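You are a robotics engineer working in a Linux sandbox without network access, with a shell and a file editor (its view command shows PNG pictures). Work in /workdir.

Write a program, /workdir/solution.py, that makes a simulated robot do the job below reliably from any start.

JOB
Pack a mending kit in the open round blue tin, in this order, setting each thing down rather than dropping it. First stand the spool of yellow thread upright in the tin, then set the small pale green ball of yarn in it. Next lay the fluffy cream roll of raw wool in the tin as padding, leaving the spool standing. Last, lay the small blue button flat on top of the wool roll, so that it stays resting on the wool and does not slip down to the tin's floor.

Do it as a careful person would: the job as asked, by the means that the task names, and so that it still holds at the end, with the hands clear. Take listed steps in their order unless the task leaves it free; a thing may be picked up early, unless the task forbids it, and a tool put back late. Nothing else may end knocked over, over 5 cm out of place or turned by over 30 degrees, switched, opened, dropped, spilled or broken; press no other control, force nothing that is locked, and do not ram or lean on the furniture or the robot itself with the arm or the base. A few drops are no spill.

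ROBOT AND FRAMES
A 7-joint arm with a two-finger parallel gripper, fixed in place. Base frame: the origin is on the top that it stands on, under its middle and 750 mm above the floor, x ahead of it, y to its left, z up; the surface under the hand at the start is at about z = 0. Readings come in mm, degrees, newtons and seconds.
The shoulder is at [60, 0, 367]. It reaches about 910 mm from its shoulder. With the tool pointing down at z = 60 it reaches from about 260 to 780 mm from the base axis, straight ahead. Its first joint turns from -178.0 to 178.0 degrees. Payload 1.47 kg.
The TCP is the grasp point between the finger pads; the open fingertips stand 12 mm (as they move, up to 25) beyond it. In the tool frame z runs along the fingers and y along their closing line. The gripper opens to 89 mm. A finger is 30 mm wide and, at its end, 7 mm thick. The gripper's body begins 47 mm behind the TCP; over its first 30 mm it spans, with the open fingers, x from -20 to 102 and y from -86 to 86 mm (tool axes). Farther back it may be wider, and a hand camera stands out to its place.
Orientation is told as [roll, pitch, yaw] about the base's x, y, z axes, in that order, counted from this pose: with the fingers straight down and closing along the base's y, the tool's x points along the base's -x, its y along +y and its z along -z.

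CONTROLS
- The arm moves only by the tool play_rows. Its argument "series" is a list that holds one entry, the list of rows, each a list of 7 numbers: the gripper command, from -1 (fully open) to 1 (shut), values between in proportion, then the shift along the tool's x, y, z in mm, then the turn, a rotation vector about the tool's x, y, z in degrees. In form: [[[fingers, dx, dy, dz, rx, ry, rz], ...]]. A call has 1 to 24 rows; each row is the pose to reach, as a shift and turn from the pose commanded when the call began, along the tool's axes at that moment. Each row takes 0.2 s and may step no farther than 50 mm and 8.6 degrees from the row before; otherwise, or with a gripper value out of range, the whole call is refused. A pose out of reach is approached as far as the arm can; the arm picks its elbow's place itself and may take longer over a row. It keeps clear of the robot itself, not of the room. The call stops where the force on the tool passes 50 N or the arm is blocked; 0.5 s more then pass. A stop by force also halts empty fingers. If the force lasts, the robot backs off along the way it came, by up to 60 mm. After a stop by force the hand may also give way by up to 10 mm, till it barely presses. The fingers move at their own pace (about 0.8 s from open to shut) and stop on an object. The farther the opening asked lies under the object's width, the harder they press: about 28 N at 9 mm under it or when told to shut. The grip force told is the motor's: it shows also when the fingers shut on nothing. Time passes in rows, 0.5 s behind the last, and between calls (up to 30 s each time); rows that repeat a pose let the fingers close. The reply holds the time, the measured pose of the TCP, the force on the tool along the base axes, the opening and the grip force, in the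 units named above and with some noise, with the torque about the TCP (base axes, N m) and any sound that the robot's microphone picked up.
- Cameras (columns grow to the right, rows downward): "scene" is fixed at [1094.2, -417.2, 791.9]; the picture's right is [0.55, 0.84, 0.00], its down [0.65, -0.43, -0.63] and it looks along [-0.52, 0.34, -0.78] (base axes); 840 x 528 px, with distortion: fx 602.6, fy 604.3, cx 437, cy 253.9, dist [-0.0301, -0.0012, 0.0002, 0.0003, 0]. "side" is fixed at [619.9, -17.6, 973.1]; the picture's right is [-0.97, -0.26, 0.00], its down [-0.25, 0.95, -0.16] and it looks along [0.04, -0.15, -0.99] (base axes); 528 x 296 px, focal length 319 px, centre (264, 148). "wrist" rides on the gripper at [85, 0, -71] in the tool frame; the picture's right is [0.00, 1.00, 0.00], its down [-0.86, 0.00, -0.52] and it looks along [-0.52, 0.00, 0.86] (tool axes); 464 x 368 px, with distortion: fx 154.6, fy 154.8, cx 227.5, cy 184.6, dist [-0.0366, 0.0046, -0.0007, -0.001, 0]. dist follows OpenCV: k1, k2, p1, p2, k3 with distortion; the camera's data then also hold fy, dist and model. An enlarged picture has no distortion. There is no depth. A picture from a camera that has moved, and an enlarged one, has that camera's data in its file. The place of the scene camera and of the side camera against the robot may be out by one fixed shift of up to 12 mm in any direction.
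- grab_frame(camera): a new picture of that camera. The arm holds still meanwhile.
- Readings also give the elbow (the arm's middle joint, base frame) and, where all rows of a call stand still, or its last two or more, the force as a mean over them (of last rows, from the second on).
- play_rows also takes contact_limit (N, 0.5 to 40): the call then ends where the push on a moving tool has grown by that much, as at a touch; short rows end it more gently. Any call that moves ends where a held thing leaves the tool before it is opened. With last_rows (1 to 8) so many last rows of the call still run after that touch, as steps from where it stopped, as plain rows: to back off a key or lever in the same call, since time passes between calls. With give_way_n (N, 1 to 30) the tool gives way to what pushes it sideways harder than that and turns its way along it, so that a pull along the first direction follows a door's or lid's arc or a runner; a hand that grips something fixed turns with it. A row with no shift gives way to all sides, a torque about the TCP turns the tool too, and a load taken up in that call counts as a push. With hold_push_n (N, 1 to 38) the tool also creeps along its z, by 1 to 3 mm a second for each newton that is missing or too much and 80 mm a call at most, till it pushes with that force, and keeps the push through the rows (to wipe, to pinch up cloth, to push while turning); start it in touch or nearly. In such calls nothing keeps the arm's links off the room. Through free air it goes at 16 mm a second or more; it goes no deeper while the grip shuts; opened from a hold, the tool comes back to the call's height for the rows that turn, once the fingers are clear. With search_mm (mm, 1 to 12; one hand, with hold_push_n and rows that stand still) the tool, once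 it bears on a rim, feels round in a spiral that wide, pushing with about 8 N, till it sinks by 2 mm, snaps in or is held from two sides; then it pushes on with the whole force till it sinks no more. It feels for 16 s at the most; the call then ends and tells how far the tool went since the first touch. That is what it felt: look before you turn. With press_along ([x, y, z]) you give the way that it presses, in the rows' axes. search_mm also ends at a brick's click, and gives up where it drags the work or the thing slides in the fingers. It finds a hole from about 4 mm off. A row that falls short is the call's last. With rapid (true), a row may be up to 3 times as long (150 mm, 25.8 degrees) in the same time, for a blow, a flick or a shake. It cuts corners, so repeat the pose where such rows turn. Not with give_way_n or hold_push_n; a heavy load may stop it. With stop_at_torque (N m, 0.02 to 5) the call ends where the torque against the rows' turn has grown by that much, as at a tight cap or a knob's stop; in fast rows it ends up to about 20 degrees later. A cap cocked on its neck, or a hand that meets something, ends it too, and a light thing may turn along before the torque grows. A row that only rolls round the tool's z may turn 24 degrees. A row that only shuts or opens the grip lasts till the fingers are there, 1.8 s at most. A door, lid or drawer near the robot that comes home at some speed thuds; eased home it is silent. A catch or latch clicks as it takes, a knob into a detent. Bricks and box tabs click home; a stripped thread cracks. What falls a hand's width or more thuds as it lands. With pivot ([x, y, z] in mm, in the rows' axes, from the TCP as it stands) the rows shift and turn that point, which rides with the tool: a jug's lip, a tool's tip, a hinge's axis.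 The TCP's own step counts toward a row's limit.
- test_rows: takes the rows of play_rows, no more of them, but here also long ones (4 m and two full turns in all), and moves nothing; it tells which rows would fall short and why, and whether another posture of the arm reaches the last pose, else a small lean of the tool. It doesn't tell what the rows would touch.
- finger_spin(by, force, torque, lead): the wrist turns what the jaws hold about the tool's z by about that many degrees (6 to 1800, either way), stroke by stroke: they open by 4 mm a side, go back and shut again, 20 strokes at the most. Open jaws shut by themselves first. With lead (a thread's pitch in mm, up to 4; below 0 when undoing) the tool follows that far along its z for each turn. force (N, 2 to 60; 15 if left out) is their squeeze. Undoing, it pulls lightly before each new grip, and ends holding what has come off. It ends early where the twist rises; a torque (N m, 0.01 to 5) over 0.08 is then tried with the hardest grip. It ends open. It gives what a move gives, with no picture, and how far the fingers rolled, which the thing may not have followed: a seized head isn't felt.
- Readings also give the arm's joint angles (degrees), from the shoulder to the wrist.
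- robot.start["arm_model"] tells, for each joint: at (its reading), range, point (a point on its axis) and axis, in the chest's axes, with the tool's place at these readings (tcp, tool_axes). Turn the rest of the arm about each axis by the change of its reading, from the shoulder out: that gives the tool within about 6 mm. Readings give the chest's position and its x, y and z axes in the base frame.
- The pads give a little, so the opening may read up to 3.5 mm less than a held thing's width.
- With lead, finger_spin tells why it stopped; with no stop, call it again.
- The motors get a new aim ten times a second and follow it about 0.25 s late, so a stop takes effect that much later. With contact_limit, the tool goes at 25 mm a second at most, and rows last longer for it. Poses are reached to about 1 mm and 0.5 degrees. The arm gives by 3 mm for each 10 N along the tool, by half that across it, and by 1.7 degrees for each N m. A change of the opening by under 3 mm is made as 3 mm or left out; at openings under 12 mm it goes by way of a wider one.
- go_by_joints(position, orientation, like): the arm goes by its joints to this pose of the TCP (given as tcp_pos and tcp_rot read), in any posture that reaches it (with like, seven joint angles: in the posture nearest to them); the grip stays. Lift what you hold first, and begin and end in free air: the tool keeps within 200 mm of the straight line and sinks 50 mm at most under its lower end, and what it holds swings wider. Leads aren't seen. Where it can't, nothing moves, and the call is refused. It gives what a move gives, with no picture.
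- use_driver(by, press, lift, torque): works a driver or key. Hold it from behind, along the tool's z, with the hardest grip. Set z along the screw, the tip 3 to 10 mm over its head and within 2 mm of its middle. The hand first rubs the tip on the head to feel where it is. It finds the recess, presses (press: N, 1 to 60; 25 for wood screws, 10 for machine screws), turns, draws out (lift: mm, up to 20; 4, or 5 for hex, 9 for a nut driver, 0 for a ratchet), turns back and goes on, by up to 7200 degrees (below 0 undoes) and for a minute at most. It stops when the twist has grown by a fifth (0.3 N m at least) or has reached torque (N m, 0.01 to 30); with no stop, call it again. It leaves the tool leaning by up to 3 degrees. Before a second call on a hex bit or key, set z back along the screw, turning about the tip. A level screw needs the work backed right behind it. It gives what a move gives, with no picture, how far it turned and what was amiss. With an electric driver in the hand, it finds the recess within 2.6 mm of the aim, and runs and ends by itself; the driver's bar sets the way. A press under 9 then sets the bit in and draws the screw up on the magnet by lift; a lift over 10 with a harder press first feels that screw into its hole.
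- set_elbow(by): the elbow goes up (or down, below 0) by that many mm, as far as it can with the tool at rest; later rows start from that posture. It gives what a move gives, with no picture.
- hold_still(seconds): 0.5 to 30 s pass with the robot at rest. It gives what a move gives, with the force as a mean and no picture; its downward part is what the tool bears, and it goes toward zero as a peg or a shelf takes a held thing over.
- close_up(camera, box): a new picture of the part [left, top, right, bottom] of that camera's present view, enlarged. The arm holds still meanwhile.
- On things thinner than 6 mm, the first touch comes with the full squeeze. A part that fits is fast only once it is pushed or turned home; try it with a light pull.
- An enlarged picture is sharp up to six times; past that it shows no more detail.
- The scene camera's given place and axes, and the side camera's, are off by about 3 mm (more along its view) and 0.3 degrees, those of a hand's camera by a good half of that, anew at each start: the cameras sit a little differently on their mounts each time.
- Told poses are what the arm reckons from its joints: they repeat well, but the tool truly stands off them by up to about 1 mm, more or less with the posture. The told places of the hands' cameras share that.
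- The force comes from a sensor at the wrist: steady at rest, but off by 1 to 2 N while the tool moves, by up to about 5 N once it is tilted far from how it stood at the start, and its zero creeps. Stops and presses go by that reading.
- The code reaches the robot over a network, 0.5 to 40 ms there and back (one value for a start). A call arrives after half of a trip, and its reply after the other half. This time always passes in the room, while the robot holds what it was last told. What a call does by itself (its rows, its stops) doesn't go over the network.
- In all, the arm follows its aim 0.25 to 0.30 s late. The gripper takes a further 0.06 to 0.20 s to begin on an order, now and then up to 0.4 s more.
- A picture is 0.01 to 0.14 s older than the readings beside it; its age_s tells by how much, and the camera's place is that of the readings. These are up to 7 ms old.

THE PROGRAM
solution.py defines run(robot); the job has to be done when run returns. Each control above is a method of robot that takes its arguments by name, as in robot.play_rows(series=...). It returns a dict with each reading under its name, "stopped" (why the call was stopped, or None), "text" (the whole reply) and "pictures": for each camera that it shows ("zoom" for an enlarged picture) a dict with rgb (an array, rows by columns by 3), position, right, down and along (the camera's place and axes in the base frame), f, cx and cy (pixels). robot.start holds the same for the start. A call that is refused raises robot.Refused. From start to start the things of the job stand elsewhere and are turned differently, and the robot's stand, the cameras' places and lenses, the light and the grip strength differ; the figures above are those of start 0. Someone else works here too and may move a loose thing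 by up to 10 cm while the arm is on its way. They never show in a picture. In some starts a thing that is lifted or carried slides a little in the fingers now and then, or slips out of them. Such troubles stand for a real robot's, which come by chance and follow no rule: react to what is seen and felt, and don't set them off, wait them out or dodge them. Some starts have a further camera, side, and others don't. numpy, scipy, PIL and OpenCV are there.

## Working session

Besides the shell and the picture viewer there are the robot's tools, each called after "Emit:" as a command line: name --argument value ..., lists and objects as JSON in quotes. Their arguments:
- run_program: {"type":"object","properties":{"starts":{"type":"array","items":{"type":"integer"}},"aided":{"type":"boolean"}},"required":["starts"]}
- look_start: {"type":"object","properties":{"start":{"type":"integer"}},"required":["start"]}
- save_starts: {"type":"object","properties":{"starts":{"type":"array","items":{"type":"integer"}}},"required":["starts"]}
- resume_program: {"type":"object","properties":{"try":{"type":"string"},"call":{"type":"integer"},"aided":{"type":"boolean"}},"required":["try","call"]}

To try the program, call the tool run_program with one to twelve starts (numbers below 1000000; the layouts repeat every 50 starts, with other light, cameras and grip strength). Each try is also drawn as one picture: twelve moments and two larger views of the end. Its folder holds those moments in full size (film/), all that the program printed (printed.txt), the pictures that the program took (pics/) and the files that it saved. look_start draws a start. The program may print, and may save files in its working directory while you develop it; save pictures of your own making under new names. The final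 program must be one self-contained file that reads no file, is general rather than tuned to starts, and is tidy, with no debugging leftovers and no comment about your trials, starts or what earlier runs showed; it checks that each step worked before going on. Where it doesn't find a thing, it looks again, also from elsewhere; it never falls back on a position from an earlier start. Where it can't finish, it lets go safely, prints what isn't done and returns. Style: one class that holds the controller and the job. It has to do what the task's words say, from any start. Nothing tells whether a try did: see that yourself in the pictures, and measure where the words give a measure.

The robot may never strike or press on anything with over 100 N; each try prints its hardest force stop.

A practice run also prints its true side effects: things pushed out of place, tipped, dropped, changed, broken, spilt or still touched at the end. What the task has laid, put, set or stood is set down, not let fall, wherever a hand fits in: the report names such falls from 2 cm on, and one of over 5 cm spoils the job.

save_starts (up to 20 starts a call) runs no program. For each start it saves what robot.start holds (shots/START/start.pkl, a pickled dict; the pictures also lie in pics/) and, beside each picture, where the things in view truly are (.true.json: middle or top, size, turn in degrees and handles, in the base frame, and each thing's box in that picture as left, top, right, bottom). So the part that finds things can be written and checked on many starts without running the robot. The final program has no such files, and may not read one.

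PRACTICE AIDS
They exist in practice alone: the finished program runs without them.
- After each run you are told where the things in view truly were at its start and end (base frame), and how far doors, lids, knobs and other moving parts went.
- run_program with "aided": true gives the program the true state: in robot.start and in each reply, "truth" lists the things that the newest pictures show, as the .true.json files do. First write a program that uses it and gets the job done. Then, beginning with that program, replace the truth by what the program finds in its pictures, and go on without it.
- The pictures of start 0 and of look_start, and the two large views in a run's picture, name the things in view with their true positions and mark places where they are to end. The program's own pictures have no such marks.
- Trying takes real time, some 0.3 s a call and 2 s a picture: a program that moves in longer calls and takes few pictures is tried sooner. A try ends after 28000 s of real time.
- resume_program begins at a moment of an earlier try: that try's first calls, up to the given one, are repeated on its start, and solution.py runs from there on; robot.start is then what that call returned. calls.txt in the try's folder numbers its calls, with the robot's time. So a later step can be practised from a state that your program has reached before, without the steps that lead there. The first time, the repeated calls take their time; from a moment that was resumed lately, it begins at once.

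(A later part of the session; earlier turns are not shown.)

Emit:
run_program --starts '[130,131,132,133,134,135,136,137,138,139,100,103]'

```text
start 130: the program ran to its end; ended at 336 s after 179 calls; force stops 0; side effects: none; picture: runs/034_start130/film.png
truly, at the start (base frame, mm): thread spool middle [706.0, 457.0, 22.0], turned 164.0 degrees; bobbin tin middle [470.0, 430.0, 43.0], turned 0.0 degrees; small green yarn ball middle [322.0, 649.0, 14.0]; roll of raw wool middle [685.0, 166.0, 11.0], turned 76.0 degrees; button middle [613.0, 278.0, 2.0], turned 101.0 degrees; wide shed stick middle [435.0, 195.0, 4.0], turned 0.0 degrees; waxing sponge middle [520.0, 290.0, 14.0]
truly, at the end (base frame, mm): thread spool middle [427.0, 466.0, 26.0], turned -51.0 degrees; bobbin tin middle [470.0, 430.0, 43.0], turned 0.0 degrees; small green yarn ball middle [504.0, 396.0, 18.0]; roll of raw wool middle [498.0, 458.0, 15.0], turned 46.0 degrees; button middle [499.0, 458.0, 27.0], turned 122.0 degrees; sanding block middle [370.0, 290.0, 15.0], turned 4.0 degrees; wide shed stick middle [435.0, 195.0, 4.0], turned 0.0 degrees; waxing sponge middle [520.0, 290.0, 14.0]; warp thread middle [128.0, 425.0, 23.0]; warp thread middle [123.0, 426.0, 23.0]; warp thread middle [117.0, 428.0, 23.0]; warp thread middle [113.0, 429.0, 23.0]; warp thread middle [107.0, 430.0, 23.0]; warp thread middle [102.0, 432.0, 23.0]; white skein middle [368.0, 597.0, 19.0]; warp thread middle [96.0, 433.0, 23.0]
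truly, parts that move: licker-in roller turns from 0 (shut) to 360 (open) degrees: 0 at the start, 0 to 0 on the way, 0 at the end; drum carder crank turns from 0 (shut) to 360 (open) degrees: 0 at the start, 0 to 0 on the way, 0 at the end

start 131: the program ran to its end; ended at 379 s after 206 calls; force stops 0; side effects: none; picture: runs/034_start131/film.png
truly, at the start (base frame, mm): thread spool middle [762.0, 463.0, 22.0], turned 35.0 degrees; bobbin tin middle [520.0, 430.0, 43.0], turned 0.0 degrees; small green yarn ball middle [372.0, 649.0, 14.0]; roll of raw wool middle [764.0, 178.0, 11.0], turned -179.0 degrees; button middle [694.0, 396.0, 2.0], turned 3.0 degrees; warp thread middle [178.0, 425.0, 23.0]; warp thread middle [173.0, 426.0, 23.0]; warp thread middle [167.0, 428.0, 23.0]; warp thread middle [163.0, 429.0, 23.0]; warp thread middle [157.0, 430.0, 23.0]; warp thread middle [152.0, 432.0, 23.0]; warp thread middle [146.0, 433.0, 23.0]; warp thread middle [142.0, 434.0, 23.0]; sanding block middle [420.0, 290.0, 15.0], turned 4.0 degrees; warp thread middle [136.0, 436.0, 23.0]; warp thread middle [131.0, 437.0, 23.0]
truly, at the end (base frame, mm): thread spool middle [480.0, 481.0, 26.0], turned 115.0 degrees; bobbin tin middle [520.0, 430.0, 43.0], turned 0.0 degrees; small green yarn ball middle [552.0, 384.0, 18.0]; roll of raw wool middle [544.0, 441.0, 15.0], turned -137.0 degrees; button middle [548.0, 444.0, 27.0], turned -50.0 degrees; sanding block middle [420.0, 290.0, 15.0], turned 4.0 degrees; wide shed stick middle [485.0, 195.0, 4.0], turned 0.0 degrees; waxing sponge middle [570.0, 290.0, 14.0]; warp thread middle [178.0, 425.0, 23.0]; warp thread middle [173.0, 426.0, 23.0]; warp thread middle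 [167.0, 428.0, 23.0]; warp thread middle [163.0, 429.0, 23.0]; warp thread middle [157.0, 430.0, 23.0]; warp thread middle [152.0, 432.0, 23.0]; warp thread middle [146.0, 433.0, 23.0]; white skein middle [418.0, 597.0, 19.0]
truly, parts that move: licker-in roller turns from 0 (shut) to 360 (open) degrees: 0 at the start, 0 to 0 on the way, 0 at the end; drum carder crank turns from 0 (shut) to 360 (open) degrees: 0 at the start, 0 to 0 on the way, 0 at the end

start 132: the program ran to its end; ended at 354 s after 191 calls; force stops 0; side effects: none; picture: runs/034_start132/film.png
truly, at the start (base frame, mm): thread spool middle [711.0, 488.0, 22.0], turned 115.0 degrees; bobbin tin middle [470.0, 430.0, 43.0], turned 0.0 degrees; small green yarn ball middle [322.0, 649.0, 14.0]; roll of raw wool middle [698.0, 374.0, 11.0], turned -71.0 degrees; button middle [573.0, 293.0, 2.0], turned -89.0 degrees; wide shed stick middle [435.0, 195.0, 4.0], turned 0.0 degrees; waxing sponge middle [520.0, 290.0, 14.0]; sanding block middle [370.0, 290.0, 15.0], turned 4.0 degrees
truly, at the end (base frame, mm): thread spool middle [425.0, 466.0, 26.0], turned -122.0 degrees; bobbin tin middle [470.0, 430.0, 43.0], turned 0.0 degrees; small green yarn ball middle [504.0, 386.0, 18.0]; roll of raw wool middle [496.0, 442.0, 15.0], turned -140.0 degrees; button middle [498.0, 444.0, 27.0], turned -56.0 degrees; sanding block middle [370.0, 290.0, 15.0], turned 4.0 degrees; wide shed stick middle [435.0, 195.0, 4.0], turned 0.0 degrees; waxing sponge middle [520.0, 290.0, 14.0]; warp thread middle [128.0, 425.0, 23.0]; warp thread middle [123.0, 426.0, 23.0]; warp thread middle [117.0, 428.0, 23.0]; warp thread middle [113.0, 429.0, 23.0]; warp thread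 middle [107.0, 430.0, 23.0]; warp thread middle [102.0, 432.0, 23.0]; white skein middle [368.0, 597.0, 19.0]; warp thread middle [96.0, 433.0, 23.0]
truly, parts that move: licker-in roller turns from 0 (shut) to 360 (open) degrees: 0 at the start, 0 to 0 on the way, 0 at the end; drum carder crank turns from 0 (shut) to 360 (open) degrees: 0 at the start, 0 to 0 on the way, 0 at the end

start 133: the program ran to its end; ended at 345 s after 188 calls; force stops 0; side effects: none; picture: runs/034_start133/film.png
truly, at the start (base frame, mm): thread spool middle [773.0, 454.0, 22.0], turned -142.0 degrees; bobbin tin middle [520.0, 430.0, 43.0], turned 0.0 degrees; small green yarn ball middle [372.0, 649.0, 14.0]; roll of raw wool middle [706.0, 188.0, 11.0], turned 69.0 degrees; button middle [760.0, 384.0, 2.0], turned 5.0 degrees; sanding block middle [420.0, 290.0, 15.0], turned 4.0 degrees; wide shed stick middle [485.0, 195.0, 4.0], turned 0.0 degrees; waxing sponge middle [570.0, 290.0, 14.0]
truly, at the end (base frame, mm): thread spool middle [480.0, 481.0, 26.0], turned -61.0 degrees; bobbin tin middle [520.0, 430.0, 43.0], turned 0.0 degrees; small green yarn ball middle [552.0, 384.0, 18.0]; roll of raw wool middle [549.0, 444.0, 15.0], turned 43.0 degrees; button middle [547.0, 441.0, 27.0], turned 28.0 degrees; sanding block middle [420.0, 290.0, 15.0], turned 4.0 degrees; wide shed stick middle [485.0, 195.0, 4.0], turned 0.0 degrees; waxing sponge middle [570.0, 290.0, 14.0]; warp thread middle [178.0, 425.0, 23.0]; warp thread middle [173.0, 426.0, 23.0]; warp thread middle [167.0, 428.0, 23.0]; warp thread middle [163.0, 429.0, 23.0]; warp thread middle [157.0, 430.0, 23.0]; warp thread middle [152.0, 432.0, 23.0]; warp thread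 middle [146.0, 433.0, 23.0]; white skein middle [418.0, 597.0, 19.0]
truly, parts that move: licker-in roller turns from 0 (shut) to 360 (open) degrees: 0 at the start, 0 to 0 on the way, 0 at the end; drum carder crank turns from 0 (shut) to 360 (open) degrees: 0 at the start, 0 to 0 on the way, 0 at the end

start 134: the program ran to its end; ended at 330 s after 182 calls; force stops 0; side effects: none; picture: runs/034_start134/film.png
truly, at the start (base frame, mm): thread spool middle [652.0, 477.0, 22.0], turned -93.0 degrees; bobbin tin middle [420.0, 430.0, 43.0], turned 0.0 degrees; small green yarn ball middle [272.0, 649.0, 14.0]; roll of raw wool middle [671.0, 219.0, 11.0], turned -105.0 degrees; button middle [675.0, 299.0, 2.0], turned 121.0 degrees; waxing sponge middle [470.0, 290.0, 14.0]; wide shed stick middle [385.0, 195.0, 4.0], turned 0.0 degrees; sanding block middle [320.0, 290.0, 15.0], turned 4.0 degrees; thread spool middle [590.0, 435.0, 22.0], turned 0.0 degrees; thread spool middle [590.0, 535.0, 22.0], turned 80.0 degrees; licker-in roller middle [828.0, 336.0, 79.0], turned to 0.0 degrees (shut 0.0, open 360.0); drum carder crank middle [833.0, 440.0, 106.0], turned to 0.0 degrees (shut 0.0, open 360.0); white skein middle [318.0, 597.0, 19.0]; thick straw skein middle [444.0, 633.0, 27.0]
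truly, at the end (base frame, mm): thread spool middle [375.0, 464.0, 26.0], turned 40.0 degrees; bobbin tin middle [420.0, 430.0, 43.0], turned 0.0 degrees; small green yarn ball middle [457.0, 389.0, 18.0]; roll of raw wool middle [447.0, 444.0, 15.0], turned -129.0 degrees; button middle [450.0, 447.0, 27.0], turned 101.0 degrees; sanding block middle [320.0, 290.0, 15.0], turned 4.0 degrees; waxing sponge middle [470.0, 290.0, 14.0]; wide shed stick middle [385.0, 195.0, 4.0], turned 0.0 degrees; warp thread middle [78.0, 425.0, 23.0]; warp thread middle [73.0, 426.0, 23.0]; warp thread middle [67.0, 428.0, 23.0]; warp thread middle [63.0, 429.0, 23.0]; white skein middle [318.0, 597.0, 19.0]; warp thread middle [57.0, 430.0, 23.0]; thread spool middle [590.0, 435.0, 22.0], turned 0.0 degrees; warp thread middle [52.0, 432.0, 23.0]
truly, parts that move: licker-in roller turns from 0 (shut) to 360 (open) degrees: 0 at the start, 0 to 0 on the way, 0 at the end; drum carder crank turns from 0 (shut) to 360 (open) degrees: 0 at the start, 0 to 0 on the way, 0 at the end

start 135: the program ran to its end; ended at 327 s after 185 calls; force stops 0; side effects: none; picture: runs/034_start135/film.png
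truly, at the start (base frame, mm): thread spool middle [756.0, 472.0, 22.0], turned -8.0 degrees; bobbin tin middle [520.0, 430.0, 43.0], turned 0.0 degrees; small green yarn ball middle [372.0, 649.0, 14.0]; roll of raw wool middle [715.0, 260.0, 11.0], turned -95.0 degrees; button middle [734.0, 170.0, 2.0], turned -7.0 degrees; wide shed stick middle [485.0, 195.0, 4.0], turned 0.0 degrees; sanding block middle [420.0, 290.0, 15.0], turned 4.0 degrees; waxing sponge middle [570.0, 290.0, 14.0]
truly, at the end (base frame, mm): thread spool middle [476.0, 471.0, 26.0], turned 90.0 degrees; bobbin tin middle [520.0, 430.0, 43.0], turned 0.0 degrees; small green yarn ball middle [553.0, 381.0, 18.0]; roll of raw wool middle [536.0, 443.0, 15.0], turned -152.0 degrees; button middle [541.0, 444.0, 27.0], turned 29.0 degrees; sanding block middle [420.0, 290.0, 15.0], turned 4.0 degrees; wide shed stick middle [485.0, 195.0, 4.0], turned 0.0 degrees; waxing sponge middle [570.0, 290.0, 14.0]; warp thread middle [178.0, 425.0, 23.0]; warp thread middle [173.0, 426.0, 23.0]; warp thread middle [167.0, 428.0, 23.0]; warp thread middle [163.0, 429.0, 23.0]; warp thread middle [157.0, 430.0, 23.0]; warp thread middle [152.0, 432.0, 23.0]; warp thread middle [146.0, 433.0, 23.0]; white skein middle [418.0, 597.0, 19.0]
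truly, parts that move: licker-in roller turns from 0 (shut) to 360 (open) degrees: 0 at the start, 0 to 0 on the way, 0 at the end; drum carder crank turns from 0 (shut) to 360 (open) degrees: 0 at the start, 0 to 0 on the way, 0 at the end

start 136: the program ran to its end; ended at 449 s after 223 calls; force stops 0; side effects: none; picture: runs/034_start136/film.png
truly, at the start (base frame, mm): thread spool middle [678.0, 460.0, 22.0], turned 7.0 degrees; bobbin tin middle [420.0, 430.0, 43.0], turned 0.0 degrees; small green yarn ball middle [272.0, 649.0, 14.0]; roll of raw wool middle [678.0, 393.0, 11.0], turned 30.0 degrees; button middle [413.0, 288.0, 2.0], turned -167.0 degrees; wide shed stick middle [385.0, 195.0, 4.0], turned 0.0 degrees; sanding block middle [320.0, 290.0, 15.0], turned 4.0 degrees; waxing sponge middle [470.0, 290.0, 14.0]
truly, at the end (base frame, mm): thread spool middle [363.0, 463.0, 26.0], turned 177.0 degrees; bobbin tin middle [420.0, 430.0, 43.0], turned 0.0 degrees; small green yarn ball middle [455.0, 399.0, 18.0]; roll of raw wool middle [447.0, 456.0, 15.0], turned 59.0 degrees; button middle [449.0, 453.0, 27.0], turned 126.0 degrees; sanding block middle [320.0, 290.0, 15.0], turned 4.0 degrees; wide shed stick middle [385.0, 195.0, 4.0], turned 0.0 degrees; waxing sponge middle [470.0, 290.0, 14.0]; warp thread middle [78.0, 425.0, 23.0]; warp thread middle [73.0, 426.0, 23.0]; warp thread middle [67.0, 428.0, 23.0]; warp thread middle [63.0, 429.0, 23.0]; white skein middle [318.0, 597.0, 19.0]; warp thread middle [57.0, 430.0, 23.0]; warp thread middle [52.0, 432.0, 23.0]; thread spool middle [590.0, 435.0, 22.0], turned 0.0 degrees
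truly, parts that move: licker-in roller turns from 0 (shut) to 360 (open) degrees: 0 at the start, 0 to 0 on the way, 0 at the end; drum carder crank turns from 0 (shut) to 360 (open) degrees: 0 at the start, 0 to 0 on the way, 0 at the end

start 137: the program ran to its end; ended at 407 s after 234 calls; force stops 0; side effects: none; picture: runs/034_start137/film.png
truly, at the start (base frame, mm): thread spool middle [713.0, 474.0, 22.0], turned 12.0 degrees; bobbin tin middle [470.0, 430.0, 43.0], turned 0.0 degrees; small green yarn ball middle [322.0, 649.0, 14.0]; roll of raw wool middle [694.0, 168.0, 11.0], turned 62.0 degrees; button middle [597.0, 458.0, 2.0], turned -16.0 degrees; wide shed stick middle [435.0, 195.0, 4.0], turned 0.0 degrees; sanding block middle [370.0, 290.0, 15.0], turned 4.0 degrees; waxing sponge middle [520.0, 290.0, 14.0]
truly, at the end (base frame, mm): thread spool middle [425.0, 467.0, 26.0], turned 128.0 degrees; bobbin tin middle [470.0, 430.0, 43.0], turned 0.0 degrees; small green yarn ball middle [504.0, 396.0, 18.0]; roll of raw wool middle [496.0, 457.0, 15.0], turned 46.0 degrees; button middle [496.0, 456.0, 27.0], turned 22.0 degrees; sanding block middle [370.0, 290.0, 15.0], turned 4.0 degrees; wide shed stick middle [435.0, 195.0, 4.0], turned 0.0 degrees; waxing sponge middle [520.0, 290.0, 14.0]; warp thread middle [128.0, 425.0, 23.0]; warp thread middle [123.0, 426.0, 23.0]; warp thread middle [117.0, 428.0, 23.0]; warp thread middle [113.0, 429.0, 23.0]; warp thread middle [107.0, 430.0, 23.0]; warp thread middle [102.0, 432.0, 23.0]; warp thread middle [96.0, 433.0, 23.0]; white skein middle [368.0, 597.0, 19.0]
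truly, parts that move: licker-in roller turns from 0 (shut) to 360 (open) degrees: 0 at the start, 0 to 0 on the way, 0 at the end; drum carder crank turns from 0 (shut) to 360 (open) degrees: 0 at the start, 0 to 0 on the way, 0 at the end

start 138: the program ran to its end; ended at 342 s after 186 calls; force stops 0; side effects: none; picture: runs/034_start138/film.png
truly, at the start (base frame, mm): thread spool middle [682.0, 484.0, 22.0], turned 73.0 degrees; bobbin tin middle [470.0, 430.0, 43.0], turned 0.0 degrees; small green yarn ball middle [322.0, 649.0, 14.0]; roll of raw wool middle [707.0, 362.0, 11.0], turned -96.0 degrees; button middle [651.0, 208.0, 2.0], turned 151.0 degrees; warp thread middle [81.0, 437.0, 23.0]; warp thread middle [75.0, 435.0, 23.0]; warp thread middle [86.0, 436.0, 23.0]; warp thread middle [92.0, 434.0, 23.0]; warp thread middle [69.0, 432.0, 23.0]; warp thread middle [96.0, 433.0, 23.0]; warp thread middle [62.0, 429.0, 23.0]; warp thread middle [102.0, 432.0, 23.0]; weaving loom middle [44.0, 506.0, 13.0], turned -104.0 degrees; warp thread middle [107.0, 430.0, 23.0]; warp thread middle [56.0, 426.0, 23.0]
truly, at the end (base frame, mm): thread spool middle [427.0, 466.0, 26.0], turned -173.0 degrees; bobbin tin middle [470.0, 430.0, 43.0], turned 0.0 degrees; small green yarn ball middle [505.0, 397.0, 18.0]; roll of raw wool middle [496.0, 454.0, 15.0], turned -148.0 degrees; button middle [503.0, 458.0, 27.0], turned 162.0 degrees; sanding block middle [370.0, 290.0, 15.0], turned 4.0 degrees; wide shed stick middle [435.0, 195.0, 4.0], turned 0.0 degrees; waxing sponge middle [520.0, 290.0, 14.0]; warp thread middle [128.0, 425.0, 23.0]; warp thread middle [123.0, 426.0, 23.0]; warp thread middle [117.0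, 428.0, 23.0]; warp thread middle [113.0, 429.0, 23.0]; warp thread middle [107.0, 430.0, 23.0]; warp thread middle [102.0, 432.0, 23.0]; warp thread middle [96.0, 433.0, 23.0]; white skein middle [368.0, 597.0, 19.0]
truly, parts that move: licker-in roller turns from 0 (shut) to 360 (open) degrees: 0 at the start, 0 to 0 on the way, 0 at the end; drum carder crank turns from 0 (shut) to 360 (open) degrees: 0 at the start, 0 to 0 on the way, 0 at the end

start 139: the program ran to its end; ended at 87 s after 68 calls; force stops 0; side effects: none; picture: runs/034_start139/film.png
truly, at the start (base frame, mm): thread spool middle [757.0, 483.0, 22.0], turned -151.0 degrees; bobbin tin middle [520.0, 430.0, 43.0], turned 0.0 degrees; small green yarn ball middle [372.0, 649.0, 14.0]; roll of raw wool middle [702.0, 336.0, 11.0], turned -86.0 degrees; button middle [663.0, 243.0, 2.0], turned -157.0 degrees; sanding block middle [420.0, 290.0, 15.0], turned 4.0 degrees; warp thread middle [178.0, 425.0, 23.0]; warp thread middle [173.0, 426.0, 23.0]; warp thread middle [167.0, 428.0, 23.0]; warp thread middle [163.0, 429.0, 23.0]; warp thread middle [157.0, 430.0, 23.0]; warp thread middle [152.0, 432.0, 23.0]; warp thread middle [146.0, 433.0, 23.0]; warp thread middle [142.0, 434.0, 23.0]; white skein middle [418.0, 597.0, 19.0]; warp thread middle [136.0, 436.0, 23.0]
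truly, at the end (base frame, mm): thread spool middle [819.0, 469.0, 22.0], turned -148.0 degrees; bobbin tin middle [520.0, 430.0, 43.0], turned 0.0 degrees; small green yarn ball middle [372.0, 649.0, 14.0]; roll of raw wool middle [702.0, 336.0, 11.0], turned -86.0 degrees; button middle [663.0, 243.0, 2.0], turned -157.0 degrees; thread spool middle [690.0, 435.0, 22.0], turned 0.0 degrees; waxing sponge middle [570.0, 290.0, 14.0]; drum carder crank middle [933.0, 440.0, 106.0], turned to 0.0 degrees (shut 0.0, open 360.0); thread spool middle [690.0, 535.0, 22.0], turned 80.0 degrees; licker-in roller middle [928.0, 336.0, 79.0], turned to 0.0 degrees (shut 0.0, open 360.0); sanding block middle [420.0, 290.0, 15.0], turned 4.0 degrees; wide shed stick middle [485.0, 195.0, 4.0], turned 0.0 degrees; thick straw skein middle [544.0, 633.0, 27.0]; grey and orange skein middle [634.0, 649.0, 17.0]
truly, parts that move: licker-in roller turns from 0 (shut) to 360 (open) degrees: 0 at the start, 0 to 0 on the way, 0 at the end; drum carder crank turns from 0 (shut) to 360 (open) degrees: 0 at the start, 0 to 0 on the way, 0 at the end
Stopped: the spool is out of reach
Not done: stand the yellow spool in the tin
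Not done: set the green yarn ball in the tin
Not done: lay the wool roll in the tin
Not done: lay the blue button on the wool

start 100: the program ran to its end; ended at 379 s after 195 calls; force stops 0; side effects: none; picture: runs/034_start100/film.png
truly, at the start (base frame, mm): thread spool middle [876.0, -224.0, 22.0], turned -80.0 degrees; bobbin tin middle [672.0, -63.0, 43.0], turned -45.0 degrees; small green yarn ball middle [722.0, 196.0, 14.0]; roll of raw wool middle [741.0, -359.0, 11.0], turned -116.0 degrees; button middle [825.0, -149.0, 2.0], turned -158.0 degrees; sanding block middle [502.0, -92.0, 15.0], turned -41.0 degrees; wide shed stick middle [481.0, -205.0, 4.0], turned -45.0 degrees; waxing sponge middle [608.0, -197.0, 14.0]; warp thread middle [426.0, 175.0, 23.0]; warp thread middle [424.0, 179.0, 23.0]; warp thread middle [421.0, 184.0, 23.0]; warp thread middle [418.0, 189.0, 23.0]; warp thread middle [415.0, 194.0, 23.0]; warp thread middle [413.0, 198.0, 23.0]; warp thread middle [410.0, 203.0, 23.0]; warp thread middle [407.0, 207.0, 23.0]
truly, at the end (base frame, mm): thread spool middle [662.0, 7.0, 26.0], turned 15.0 degrees; bobbin tin middle [672.0, -63.0, 43.0], turned -45.0 degrees; small green yarn ball middle [658.0, -117.0, 18.0]; roll of raw wool middle [707.0, -62.0, 15.0], turned -41.0 degrees; button middle [708.0, -63.0, 27.0], turned 140.0 degrees; sanding block middle [502.0, -92.0, 15.0], turned -41.0 degrees; wide shed stick middle [481.0, -205.0, 4.0], turned -45.0 degrees; waxing sponge middle [608.0, -197.0, 14.0]; warp thread middle [426.0, 175.0, 23.0]; warp thread middle [424.0, 179.0, 23.0]; warp thread middle [421.0, 184.0, 23.0]; warp thread middle [418.0, 189.0, 23.0]; warp thread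 middle [415.0, 194.0, 23.0]; warp thread middle [413.0, 198.0, 23.0]; warp thread middle [410.0, 203.0, 23.0]; warp thread middle [407.0, 207.0, 23.0]
truly, parts that move: licker-in roller turns from 0 (shut) to 360 (open) degrees: 0 at the start, 0 to 0 on the way, 0 at the end; drum carder crank turns from 0 (shut) to 360 (open) degrees: 0 at the start, 0 to 0 on the way, 0 at the end

start 103: the program ran to its end; ended at 390 s after 215 calls; force stops 0; side effects: none; picture: runs/034_start103/film.png
truly, at the start (base frame, mm): thread spool middle [716.0, 471.0, 22.0], turned -74.0 degrees; bobbin tin middle [470.0, 430.0, 43.0], turned 0.0 degrees; small green yarn ball middle [322.0, 649.0, 14.0]; roll of raw wool middle [719.0, 240.0, 11.0], turned -27.0 degrees; button middle [671.0, 171.0, 2.0], turned -125.0 degrees; warp thread middle [128.0, 425.0, 23.0]; warp thread middle [123.0, 426.0, 23.0]; warp thread middle [117.0, 428.0, 23.0]; warp thread middle [113.0, 429.0, 23.0]; warp thread middle [107.0, 430.0, 23.0]; warp thread middle [102.0, 432.0, 23.0]; warp thread middle [96.0, 433.0, 23.0]; warp thread middle [92.0, 434.0, 23.0]; warp thread middle [86.0, 436.0, 23.0]; warp thread middle [81.0, 437.0, 23.0]; warp thread middle [75.0, 435.0, 23.0]
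truly, at the end (base frame, mm): thread spool middle [427.0, 467.0, 26.0], turned 65.0 degrees; bobbin tin middle [470.0, 430.0, 43.0], turned 0.0 degrees; small green yarn ball middle [504.0, 388.0, 18.0]; roll of raw wool middle [497.0, 443.0, 15.0], turned 41.0 degrees; button middle [496.0, 441.0, 27.0], turned -97.0 degrees; sanding block middle [370.0, 290.0, 15.0], turned 4.0 degrees; wide shed stick middle [435.0, 195.0, 4.0], turned 0.0 degrees; waxing sponge middle [520.0, 290.0, 14.0]; warp thread middle [128.0, 425.0, 23.0]; warp thread middle [123.0, 426.0, 23.0]; warp thread middle [117.0, 428.0, 23.0]; warp thread middle [113.0, 429.0, 23.0]; warp thread middle [107.0, 430.0, 23.0]; warp thread middle [102.0, 432.0, 23.0]; white skein middle [368.0, 597.0, 19.0]; warp thread middle [96.0, 433.0, 23.0]
truly, parts that move: licker-in roller turns from 0 (shut) to 360 (open) degrees: 0 at the start, 0 to 0 on the way, 0 at the end; drum carder crank turns from 0 (shut) to 360 (open) degrees: 0 at the start, 0 to 0 on the way, 0 at the end
```

```bash
cd /workdir; for f in runs/034_*; do n=$(grep -E "STOP|SHORT|False|NO WAY|touch (None|[2-9]|-[2-9]|1[0-9])" $f/log.txt | cut -c1-140 | head -6); [ -n "$n" ] && echo "$f: $n"; done; grep -h -E " way " runs/03[234]*/log.txt | awk '{for(i=1;i<=NF;i++) if($i=="least") l=$(i+1); if(l<1.5) print}' | sed -E 's/  +/ /g; s/yaw-out/y/; s/ lift.*//' | head -20
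```

```text
runs/034_start103: 66.2 PICK spool False gap 44.1 
runs/034_start136: 320.5 STOP [411.7, 289.3, 42.5] [-0.1, -0.2, -0.3] stopped in row 11: the force on the tool changed by as much 
320.5 PICK button False gap 34.0 
369.5 STOP [410.3, 290.5, 42.9] [0.5, -1.3, -1.3] stopped in row 11: the force on the tool changed by as much 
369.5 PICK button False gap 34.0 
runs/034_start139: 52.1 PICK spool False gap 44.1 
71.3 NO WAY
71.3 PICK spool False gap 44.1 
86.5 NO WAY
104.0 way ball y -112 lean 6 gap 52 cost 0.7 total 10.7 least 1.3 spare 24 [324.5 649.8 29.3]
115.6 way ball y 72 lean 12 gap 52 cost 0.7 total 11.6 least 0.9 spare 9 [375.9 648.6 30.5]
115.1 way ball y 72 lean 28 gap 52 cost 2.0 total 11.5 least 1.4 spare 16 [377.8 648.3 32. ]
125.1 way ball y 64 lean 28 gap 52 cost 1.9 total 13.7 least 0.6 spare 69 [277.3 646.7 32. ]
340.0 way button y -73 lean 18 gap 34 cost 1.8 total 12.3 least 1.1 spare 219 [409.8 291.2 28.4]
125.5 way ball y 72 lean 0 gap 52 cost 0.4 total 10.2 least 1.3 spare 15 [323.2 651.5 27.9]
```

Emit:
run_program --starts '[151,152,153,154,155,156,157,158,159,160,161,162]'

```text
start 151: the program ran to its end; ended at 366 s after 184 calls; force stops 0; side effects: none; picture: runs/035_start151/film.png
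truly, at the start (base frame, mm): thread spool middle [717.0, 469.0, 22.0], turned 94.0 degrees; bobbin tin middle [470.0, 430.0, 43.0], turned 0.0 degrees; small green yarn ball middle [322.0, 649.0, 14.0]; roll of raw wool middle [666.0, 320.0, 11.0], turned 42.0 degrees; button middle [674.0, 163.0, 2.0], turned 75.0 degrees; warp thread middle [117.0, 428.0, 23.0]; warp thread middle [123.0, 426.0, 23.0]; warp thread middle [113.0, 429.0, 23.0]; warp thread middle [128.0, 425.0, 23.0]; warp thread middle [107.0, 430.0, 23.0]; warp thread middle [102.0, 432.0, 23.0]; warp thread middle [96.0, 433.0, 23.0]; warp thread middle [92.0, 434.0, 23.0]; warp thread middle [86.0, 436.0, 23.0]; warp thread middle [81.0, 437.0, 23.0]; warp thread middle [75.0, 435.0, 23.0]
truly, at the end (base frame, mm): thread spool middle [438.0, 478.0, 26.0], turned -144.0 degrees; bobbin tin middle [470.0, 430.0, 43.0], turned 0.0 degrees; small green yarn ball middle [504.0, 397.0, 18.0]; roll of raw wool middle [497.0, 456.0, 15.0], turned 31.0 degrees; button middle [499.0, 458.0, 27.0], turned 91.0 degrees; sanding block middle [370.0, 290.0, 15.0], turned 4.0 degrees; wide shed stick middle [435.0, 195.0, 4.0], turned 0.0 degrees; waxing sponge middle [520.0, 290.0, 14.0]; warp thread middle [128.0, 425.0, 23.0]; warp thread middle [123.0, 426.0, 23.0]; warp thread middle [117.0, 428.0, 23.0]; warp thread middle [113.0, 429.0, 23.0]; warp thread middle [107.0, 430.0, 23.0]; warp thread middle [102.0, 432.0, 23.0]; warp thread middle [96.0, 433.0, 23.0]; white skein middle [368.0, 597.0, 19.0]
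truly, parts that move: licker-in roller turns from 0 (shut) to 360 (open) degrees: 0 at the start, 0 to 0 on the way, 0 at the end; drum carder crank turns from 0 (shut) to 360 (open) degrees: 0 at the start, 0 to 0 on the way, 0 at the end

start 152: the program ran to its end; ended at 322 s after 181 calls; force stops 0; side effects: none; picture: runs/035_start152/film.png
truly, at the start (base frame, mm): thread spool middle [718.0, 485.0, 22.0], turned 40.0 degrees; bobbin tin middle [520.0, 430.0, 43.0], turned 0.0 degrees; small green yarn ball middle [372.0, 649.0, 14.0]; roll of raw wool middle [755.0, 369.0, 11.0], turned -175.0 degrees; button middle [691.0, 207.0, 2.0], turned -48.0 degrees; warp thread middle [178.0, 425.0, 23.0]; warp thread middle [173.0, 426.0, 23.0]; warp thread middle [167.0, 428.0, 23.0]; warp thread middle [163.0, 429.0, 23.0]; warp thread middle [157.0, 430.0, 23.0]; warp thread middle [152.0, 432.0, 23.0]; warp thread middle [146.0, 433.0, 23.0]; warp thread middle [142.0, 434.0, 23.0]; warp thread middle [136.0, 436.0, 23.0]; warp thread middle [131.0, 437.0, 23.0]; warp thread middle [125.0, 435.0, 23.0]
truly, at the end (base frame, mm): thread spool middle [477.0, 469.0, 26.0], turned 137.0 degrees; bobbin tin middle [520.0, 430.0, 43.0], turned 0.0 degrees; small green yarn ball middle [550.0, 387.0, 18.0]; roll of raw wool middle [545.0, 443.0, 15.0], turned -136.0 degrees; button middle [546.0, 444.0, 27.0], turned -20.0 degrees; sanding block middle [420.0, 290.0, 15.0], turned 4.0 degrees; wide shed stick middle [485.0, 195.0, 4.0], turned 0.0 degrees; waxing sponge middle [570.0, 290.0, 14.0]; warp thread middle [178.0, 425.0, 23.0]; warp thread middle [173.0, 426.0, 23.0]; warp thread middle [167.0, 428.0, 23.0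]; warp thread middle [163.0, 429.0, 23.0]; warp thread middle [157.0, 430.0, 23.0]; warp thread middle [152.0, 432.0, 23.0]; warp thread middle [146.0, 433.0, 23.0]; white skein middle [418.0, 597.0, 19.0]
truly, parts that move: licker-in roller turns from 0 (shut) to 360 (open) degrees: 0 at the start, 0 to 0 on the way, 0 at the end; drum carder crank turns from 0 (shut) to 360 (open) degrees: 0 at the start, 0 to 0 on the way, 0 at the end

start 153: the program ran to its end; ended at 351 s after 187 calls; force stops 0; side effects: none; picture: runs/035_start153/film.png
truly, at the start (base frame, mm): thread spool middle [716.0, 471.0, 22.0], turned -74.0 degrees; bobbin tin middle [470.0, 430.0, 43.0], turned 0.0 degrees; small green yarn ball middle [322.0, 649.0, 14.0]; roll of raw wool middle [719.0, 240.0, 11.0], turned -27.0 degrees; button middle [671.0, 171.0, 2.0], turned -125.0 degrees; wide shed stick middle [435.0, 195.0, 4.0], turned 0.0 degrees; sanding block middle [370.0, 290.0, 15.0], turned 4.0 degrees; waxing sponge middle [520.0, 290.0, 14.0]
truly, at the end (base frame, mm): thread spool middle [425.0, 479.0, 26.0], turned 67.0 degrees; bobbin tin middle [470.0, 430.0, 43.0], turned 0.0 degrees; small green yarn ball middle [501.0, 388.0, 18.0]; roll of raw wool middle [498.0, 447.0, 15.0], turned 47.0 degrees; button middle [497.0, 444.0, 27.0], turned -90.0 degrees; sanding block middle [370.0, 290.0, 15.0], turned 4.0 degrees; wide shed stick middle [435.0, 195.0, 4.0], turned 0.0 degrees; waxing sponge middle [520.0, 290.0, 14.0]; warp thread middle [128.0, 425.0, 23.0]; warp thread middle [123.0, 426.0, 23.0]; warp thread middle [117.0, 428.0, 23.0]; warp thread middle [113.0, 429.0, 23.0]; warp thread middle [107.0, 430.0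, 23.0]; warp thread middle [102.0, 432.0, 23.0]; warp thread middle [96.0, 433.0, 23.0]; white skein middle [368.0, 597.0, 19.0]
truly, parts that move: licker-in roller turns from 0 (shut) to 360 (open) degrees: 0 at the start, 0 to 0 on the way, 0 at the end; drum carder crank turns from 0 (shut) to 360 (open) degrees: 0 at the start, 0 to 0 on the way, 0 at the end

start 154: the program ran to its end; ended at 370 s after 200 calls; force stops 0; side effects: none; picture: runs/035_start154/film.png
truly, at the start (base frame, mm): thread spool middle [752.0, 482.0, 22.0], turned 83.0 degrees; bobbin tin middle [520.0, 430.0, 43.0], turned 0.0 degrees; small green yarn ball middle [372.0, 649.0, 14.0]; roll of raw wool middle [750.0, 184.0, 11.0], turned 81.0 degrees; button middle [640.0, 274.0, 2.0], turned -133.0 degrees; wide shed stick middle [485.0, 195.0, 4.0], turned 0.0 degrees; sanding block middle [420.0, 290.0, 15.0], turned 4.0 degrees; waxing sponge middle [570.0, 290.0, 14.0]
truly, at the end (base frame, mm): thread spool middle [475.0, 470.0, 26.0], turned -180.0 degrees; bobbin tin middle [520.0, 430.0, 43.0], turned 0.0 degrees; small green yarn ball middle [551.0, 394.0, 18.0]; roll of raw wool middle [547.0, 455.0, 15.0], turned 44.0 degrees; button middle [548.0, 452.0, 27.0], turned 19.0 degrees; sanding block middle [420.0, 290.0, 15.0], turned 4.0 degrees; wide shed stick middle [485.0, 195.0, 4.0], turned 0.0 degrees; waxing sponge middle [570.0, 290.0, 14.0]; warp thread middle [178.0, 425.0, 23.0]; warp thread middle [173.0, 426.0, 23.0]; warp thread middle [167.0, 428.0, 23.0]; warp thread middle [163.0, 429.0, 23.0]; warp thread middle [157.0, 430.0, 23.0]; warp thread middle [152.0, 432.0, 23.0]; warp thread middle [146.0, 433.0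, 23.0]; white skein middle [418.0, 597.0, 19.0]
truly, parts that move: licker-in roller turns from 0 (shut) to 360 (open) degrees: 0 at the start, 0 to 0 on the way, 0 at the end; drum carder crank turns from 0 (shut) to 360 (open) degrees: 0 at the start, 0 to 0 on the way, 0 at the end

start 155: the program ran to its end; ended at 341 s after 188 calls; force stops 0; side effects: none; picture: runs/035_start155/film.png
truly, at the start (base frame, mm): thread spool middle [692.0, 485.0, 22.0], turned -138.0 degrees; bobbin tin middle [470.0, 430.0, 43.0], turned 0.0 degrees; small green yarn ball middle [322.0, 649.0, 14.0]; roll of raw wool middle [714.0, 395.0, 11.0], turned -69.0 degrees; button middle [629.0, 159.0, 2.0], turned -41.0 degrees; sanding block middle [370.0, 290.0, 15.0], turned 4.0 degrees; warp thread middle [128.0, 425.0, 23.0]; warp thread middle [123.0, 426.0, 23.0]; warp thread middle [117.0, 428.0, 23.0]; warp thread middle [113.0, 429.0, 23.0]; warp thread middle [107.0, 430.0, 23.0]; warp thread middle [102.0, 432.0, 23.0]; warp thread middle [96.0, 433.0, 23.0]; warp thread middle [92.0, 434.0, 23.0]; wide shed stick middle [435.0, 195.0, 4.0], turned 0.0 degrees; warp thread middle [86.0, 436.0, 23.0]
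truly, at the end (base frame, mm): thread spool middle [426.0, 466.0, 26.0], turned -23.0 degrees; bobbin tin middle [470.0, 430.0, 43.0], turned 0.0 degrees; small green yarn ball middle [503.0, 386.0, 18.0]; roll of raw wool middle [497.0, 454.0, 15.0], turned -124.0 degrees; button middle [499.0, 456.0, 27.0], turned 2.0 degrees; sanding block middle [370.0, 290.0, 15.0], turned 4.0 degrees; wide shed stick middle [435.0, 195.0, 4.0], turned 0.0 degrees; waxing sponge middle [520.0, 290.0, 14.0]; warp thread middle [128.0, 425.0, 23.0]; warp thread middle [123.0, 426.0, 23.0]; warp thread middle [117.0, 428.0, 23.0]; warp thread middle [113.0, 429.0, 23.0]; warp thread middle [107.0, 430.0, 23.0]; warp thread middle [102.0, 432.0, 23.0]; warp thread middle [96.0, 433.0, 23.0]; white skein middle [368.0, 597.0, 19.0]
truly, parts that move: licker-in roller turns from 0 (shut) to 360 (open) degrees: 0 at the start, 0 to 0 on the way, 0 at the end; drum carder crank turns from 0 (shut) to 360 (open) degrees: 0 at the start, 0 to 0 on the way, 0 at the end

start 156: the program ran to its end; ended at 381 s after 206 calls; force stops 0; side effects: none; picture: runs/035_start156/film.png
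truly, at the start (base frame, mm): thread spool middle [663.0, 487.0, 22.0], turned 97.0 degrees; bobbin tin middle [420.0, 430.0, 43.0], turned 0.0 degrees; small green yarn ball middle [272.0, 649.0, 14.0]; roll of raw wool middle [598.0, 300.0, 11.0], turned 74.0 degrees; button middle [679.0, 426.0, 2.0], turned 167.0 degrees; warp thread middle [78.0, 425.0, 23.0]; warp thread middle [73.0, 426.0, 23.0]; warp thread middle [67.0, 428.0, 23.0]; warp thread middle [63.0, 429.0, 23.0]; warp thread middle [57.0, 430.0, 23.0]; warp thread middle [52.0, 432.0, 23.0]; warp thread middle [46.0, 433.0, 23.0]; warp thread middle [42.0, 434.0, 23.0]; warp thread middle [36.0, 436.0, 23.0]; warp thread middle [31.0, 437.0, 23.0]; warp thread middle [25.0, 435.0, 23.0]
truly, at the end (base frame, mm): thread spool middle [378.0, 462.0, 26.0], turned -168.0 degrees; bobbin tin middle [421.0, 430.0, 43.0], turned 0.0 degrees; small green yarn ball middle [460.0, 399.0, 18.0]; roll of raw wool middle [449.0, 459.0, 15.0], turned 49.0 degrees; button middle [443.0, 449.0, 27.0], turned -146.0 degrees; sanding block middle [320.0, 290.0, 15.0], turned 4.0 degrees; waxing sponge middle [470.0, 290.0, 14.0]; wide shed stick middle [385.0, 195.0, 4.0], turned 0.0 degrees; warp thread middle [78.0, 425.0, 23.0]; warp thread middle [73.0, 426.0, 23.0]; warp thread middle [67.0, 428.0, 23.0]; warp thread middle [63.0, 429.0, 23.0]; white skein middle [318.0, 597.0, 19.0]; warp thread middle [57.0, 430.0, 23.0]; thread spool middle [590.0, 435.0, 22.0], turned 0.0 degrees; warp thread middle [52.0, 432.0, 23.0]
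truly, parts that move: licker-in roller turns from 0 (shut) to 360 (open) degrees: 0 at the start, 0 to 0 on the way, 0 at the end; drum carder crank turns from 0 (shut) to 360 (open) degrees: 0 at the start, 0 to 0 on the way, 0 at the end

start 157: the program ran to its end; ended at 357 s after 201 calls; force stops 0; side effects: none; picture: runs/035_start157/film.png
truly, at the start (base frame, mm): thread spool middle [706.0, 473.0, 22.0], turned -152.0 degrees; bobbin tin middle [470.0, 430.0, 43.0], turned 0.0 degrees; small green yarn ball middle [322.0, 649.0, 14.0]; roll of raw wool middle [724.0, 353.0, 11.0], turned -166.0 degrees; button middle [616.0, 198.0, 2.0], turned 54.0 degrees; sanding block middle [370.0, 290.0, 15.0], turned 4.0 degrees; wide shed stick middle [435.0, 195.0, 4.0], turned 0.0 degrees; warp thread middle [128.0, 425.0, 23.0]; warp thread middle [123.0, 426.0, 23.0]; warp thread middle [117.0, 428.0, 23.0]; warp thread middle [113.0, 429.0, 23.0]; warp thread middle [107.0, 430.0, 23.0]; warp thread middle [102.0, 432.0, 23.0]; warp thread middle [96.0, 433.0, 23.0]; waxing sponge middle [520.0, 290.0, 14.0]; warp thread middle [92.0, 434.0, 23.0]
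truly, at the end (base frame, mm): thread spool middle [425.0, 467.0, 26.0], turned -36.0 degrees; bobbin tin middle [470.0, 430.0, 43.0], turned 0.0 degrees; small green yarn ball middle [502.0, 398.0, 18.0]; roll of raw wool middle [494.0, 455.0, 15.0], turned -147.0 degrees; button middle [500.0, 460.0, 27.0], turned 75.0 degrees; sanding block middle [370.0, 290.0, 15.0], turned 4.0 degrees; wide shed stick middle [435.0, 195.0, 4.0], turned 0.0 degrees; waxing sponge middle [520.0, 290.0, 14.0]; warp thread middle [128.0, 425.0, 23.0]; warp thread middle [123.0, 426.0, 23.0]; warp thread middle [117.0, 428.0, 23.0]; warp thread middle [113.0, 429.0, 23.0]; warp thread middle [107.0, 430.0, 23.0]; warp thread middle [102.0, 432.0, 23.0]; white skein middle [368.0, 597.0, 19.0]; warp thread middle [96.0, 433.0, 23.0]
truly, parts that move: licker-in roller turns from 0 (shut) to 360 (open) degrees: 0 at the start, 0 to 0 on the way, 0 at the end; drum carder crank turns from 0 (shut) to 360 (open) degrees: 0 at the start, 0 to 0 on the way, 0 at the end

start 158: the program ran to its end; ended at 359 s after 197 calls; force stops 0; side effects: none; picture: runs/035_start158/film.png
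truly, at the start (base frame, mm): thread spool middle [657.0, 457.0, 22.0], turned 156.0 degrees; bobbin tin middle [420.0, 430.0, 43.0], turned 0.0 degrees; small green yarn ball middle [272.0, 649.0, 14.0]; roll of raw wool middle [654.0, 172.0, 11.0], turned -96.0 degrees; button middle [417.0, 251.0, 2.0], turned 54.0 degrees; sanding block middle [320.0, 290.0, 15.0], turned 4.0 degrees; wide shed stick middle [385.0, 195.0, 4.0], turned 0.0 degrees; waxing sponge middle [470.0, 290.0, 14.0]; warp thread middle [78.0, 425.0, 23.0]; warp thread middle [73.0, 426.0, 23.0]; thread spool middle [590.0, 435.0, 22.0], turned 0.0 degrees; warp thread middle [67.0, 428.0, 23.0]; warp thread middle [63.0, 429.0, 23.0]; warp thread middle [57.0, 430.0, 23.0]; warp thread middle [52.0, 432.0, 23.0]; warp thread middle [46.0, 433.0, 23.0]
truly, at the end (base frame, mm): thread spool middle [375.0, 462.0, 26.0], turned -42.0 degrees; bobbin tin middle [420.0, 430.0, 43.0], turned 0.0 degrees; small green yarn ball middle [458.0, 387.0, 18.0]; roll of raw wool middle [447.0, 442.0, 15.0], turned -130.0 degrees; button middle [450.0, 443.0, 27.0], turned 71.0 degrees; sanding block middle [320.0, 290.0, 15.0], turned 4.0 degrees; wide shed stick middle [385.0, 195.0, 4.0], turned 0.0 degrees; waxing sponge middle [470.0, 290.0, 14.0]; warp thread middle [78.0, 425.0, 23.0]; warp thread middle [73.0, 426.0, 23.0]; warp thread middle [67.0, 428.0, 23.0]; warp thread middle [63.0, 429.0, 23.0]; white skein middle [318.0, 597.0, 19.0]; warp thread middle [57.0, 430.0, 23.0]; warp thread middle [52.0, 432.0, 23.0]; thread spool middle [590.0, 435.0, 22.0], turned 0.0 degrees
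truly, parts that move: licker-in roller turns from 0 (shut) to 360 (open) degrees: 0 at the start, 0 to 0 on the way, 0 at the end; drum carder crank turns from 0 (shut) to 360 (open) degrees: 0 at the start, 0 to 0 on the way, 0 at the end

start 159: the program ran to its end; ended at 347 s after 188 calls; force stops 0; side effects: none; picture: runs/035_start159/film.png
truly, at the start (base frame, mm): thread spool middle [665.0, 487.0, 22.0], turned -58.0 degrees; bobbin tin middle [420.0, 430.0, 43.0], turned 0.0 degrees; small green yarn ball middle [272.0, 649.0, 14.0]; roll of raw wool middle [590.0, 152.0, 11.0], turned 70.0 degrees; button middle [590.0, 339.0, 2.0], turned -20.0 degrees; wide shed stick middle [385.0, 195.0, 4.0], turned 0.0 degrees; waxing sponge middle [470.0, 290.0, 14.0]; sanding block middle [320.0, 290.0, 15.0], turned 4.0 degrees; thread spool middle [590.0, 435.0, 22.0], turned 0.0 degrees
truly, at the end (base frame, mm): thread spool middle [371.0, 465.0, 26.0], turned 84.0 degrees; bobbin tin middle [420.0, 430.0, 43.0], turned 0.0 degrees; small green yarn ball middle [457.0, 389.0, 18.0]; roll of raw wool middle [445.0, 456.0, 15.0], turned -127.0 degrees; button middle [449.0, 462.0, 27.0], turned -2.0 degrees; sanding block middle [320.0, 290.0, 15.0], turned 4.0 degrees; waxing sponge middle [470.0, 290.0, 14.0]; wide shed stick middle [385.0, 195.0, 4.0], turned 0.0 degrees; warp thread middle [78.0, 425.0, 23.0]; warp thread middle [73.0, 426.0, 23.0]; warp thread middle [67.0, 428.0, 23.0]; warp thread middle [63.0, 429.0, 23.0]; white skein middle [318.0, 597.0, 19.0]; warp thread middle [57.0, 430.0, 23.0]; thread spool middle [590.0, 435.0, 22.0], turned 0.0 degrees; warp thread middle [52.0, 432.0, 23.0]
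truly, parts that move: licker-in roller turns from 0 (shut) to 360 (open) degrees: 0 at the start, 0 to 0 on the way, 0 at the end; drum carder crank turns from 0 (shut) to 360 (open) degrees: 0 at the start, 0 to 0 on the way, 0 at the end

start 160: the program ran to its end; ended at 416 s after 220 calls; force stops 0; side effects: button was dropped, not set down; picture: runs/035_start160/film.png
truly, at the start (base frame, mm): thread spool middle [722.0, 472.0, 22.0], turned 63.0 degrees; bobbin tin middle [470.0, 430.0, 43.0], turned 0.0 degrees; small green yarn ball middle [322.0, 649.0, 14.0]; roll of raw wool middle [657.0, 319.0, 11.0], turned 20.0 degrees; button middle [457.0, 298.0, 2.0], turned 140.0 degrees; sanding block middle [370.0, 290.0, 15.0], turned 4.0 degrees; wide shed stick middle [435.0, 195.0, 4.0], turned 0.0 degrees; waxing sponge middle [520.0, 290.0, 14.0]; warp thread middle [128.0, 425.0, 23.0]; warp thread middle [123.0, 426.0, 23.0]; warp thread middle [117.0, 428.0, 23.0]; warp thread middle [113.0, 429.0, 23.0]; warp thread middle [107.0, 430.0, 23.0]; warp thread middle [102.0, 432.0, 23.0]; thread spool middle [640.0, 435.0, 22.0], turned 0.0 degrees; warp thread middle [96.0, 433.0, 23.0]
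truly, at the end (base frame, mm): thread spool middle [413.0, 467.0, 26.0], turned -145.0 degrees; bobbin tin middle [470.0, 430.0, 43.0], turned 0.0 degrees; small green yarn ball middle [503.0, 401.0, 18.0]; roll of raw wool middle [484.0, 458.0, 15.0], turned 46.0 degrees; button middle [463.0, 349.0, 6.0], turned 54.0 degrees; warp thread middle [128.0, 425.0, 23.0]; warp thread middle [123.0, 426.0, 23.0]; warp thread middle [117.0, 428.0, 23.0]; warp thread middle [113.0, 429.0, 23.0]; warp thread middle [107.0, 430.0, 23.0]; warp thread middle [102.0, 432.0, 23.0]; warp thread middle [96.0, 433.0, 23.0]; warp thread middle [92.0, 434.0, 23.0]; warp thread middle [86.0, 436.0, 23.0]; sanding block middle [370.0, 290.0, 15.0], turned 4.0 degrees; warp thread middle [81.0, 437.0, 23.0]
truly, parts that move: licker-in roller turns from 0 (shut) to 360 (open) degrees: 0 at the start, 0 to 0 on the way, 0 at the end; drum carder crank turns from 0 (shut) to 360 (open) degrees: 0 at the start, 0 to 0 on the way, 0 at the end
Stopped: the button was not found
Not done: lay the blue button on the wool

start 161: the program ran to its end; ended at 334 s after 180 calls; force stops 0; side effects: none; picture: runs/035_start161/film.png
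truly, at the start (base frame, mm): thread spool middle [704.0, 473.0, 22.0], turned 63.0 degrees; bobbin tin middle [470.0, 430.0, 43.0], turned 0.0 degrees; small green yarn ball middle [322.0, 649.0, 14.0]; roll of raw wool middle [640.0, 211.0, 11.0], turned 57.0 degrees; button middle [714.0, 227.0, 2.0], turned -103.0 degrees; wide shed stick middle [435.0, 195.0, 4.0], turned 0.0 degrees; waxing sponge middle [520.0, 290.0, 14.0]; sanding block middle [370.0, 290.0, 15.0], turned 4.0 degrees
truly, at the end (base frame, mm): thread spool middle [424.0, 466.0, 26.0], turned -173.0 degrees; bobbin tin middle [470.0, 430.0, 43.0], turned 0.0 degrees; small green yarn ball middle [504.0, 397.0, 18.0]; roll of raw wool middle [486.0, 457.0, 15.0], turned 46.0 degrees; button middle [485.0, 455.0, 27.0], turned -118.0 degrees; sanding block middle [370.0, 290.0, 15.0], turned 4.0 degrees; wide shed stick middle [435.0, 195.0, 4.0], turned 0.0 degrees; waxing sponge middle [520.0, 290.0, 14.0]; warp thread middle [128.0, 425.0, 23.0]; warp thread middle [123.0, 426.0, 23.0]; warp thread middle [117.0, 428.0, 23.0]; warp thread middle [113.0, 429.0, 23.0]; warp thread middle [107.0, 430.0, 23.0]; warp thread middle [102.0, 432.0, 23.0]; warp thread middle [96.0, 433.0, 23.0]; white skein middle [368.0, 597.0, 19.0]
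truly, parts that move: licker-in roller turns from 0 (shut) to 360 (open) degrees: 0 at the start, 0 to 0 on the way, 0 at the end; drum carder crank turns from 0 (shut) to 360 (open) degrees: 0 at the start, 0 to 0 on the way, 0 at the end

start 162: the program ran to its end; ended at 360 s after 189 calls; force stops 0; side effects: none; picture: runs/035_start162/film.png
truly, at the start (base frame, mm): thread spool middle [670.0, 469.0, 22.0], turned 119.0 degrees; bobbin tin middle [420.0, 430.0, 43.0], turned 0.0 degrees; small green yarn ball middle [272.0, 649.0, 14.0]; roll of raw wool middle [567.0, 318.0, 11.0], turned 108.0 degrees; button middle [671.0, 262.0, 2.0], turned 163.0 degrees; warp thread middle [78.0, 425.0, 23.0]; warp thread middle [73.0, 426.0, 23.0]; warp thread middle [67.0, 428.0, 23.0]; warp thread middle [63.0, 429.0, 23.0]; warp thread middle [57.0, 430.0, 23.0]; warp thread middle [52.0, 432.0, 23.0]; warp thread middle [46.0, 433.0, 23.0]; warp thread middle [42.0, 434.0, 23.0]; warp thread middle [36.0, 436.0, 23.0]; warp thread middle [31.0, 437.0, 23.0]; warp thread middle [25.0, 435.0, 23.0]
truly, at the end (base frame, mm): thread spool middle [372.0, 476.0, 26.0], turned -87.0 degrees; bobbin tin middle [420.0, 430.0, 43.0], turned 0.0 degrees; small green yarn ball middle [457.0, 401.0, 18.0]; roll of raw wool middle [437.0, 459.0, 15.0], turned 50.0 degrees; button middle [437.0, 457.0, 27.0], turned 149.0 degrees; sanding block middle [320.0, 290.0, 15.0], turned 4.0 degrees; wide shed stick middle [385.0, 195.0, 4.0], turned 0.0 degrees; waxing sponge middle [470.0, 290.0, 14.0]; warp thread middle [78.0, 425.0, 23.0]; warp thread middle [73.0, 426.0, 23.0]; warp thread middle [67.0, 428.0, 23.0]; warp thread middle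 [63.0, 429.0, 23.0]; white skein middle [318.0, 597.0, 19.0]; warp thread middle [57.0, 430.0, 23.0]; warp thread middle [52.0, 432.0, 23.0]; thread spool middle [590.0, 435.0, 22.0], turned 0.0 degrees
truly, parts that move: licker-in roller turns from 0 (shut) to 360 (open) degrees: 0 at the start, 0 to 0 on the way, 0 at the end; drum carder crank turns from 0 (shut) to 360 (open) degrees: 0 at the start, 0 to 0 on the way, 0 at the end
```

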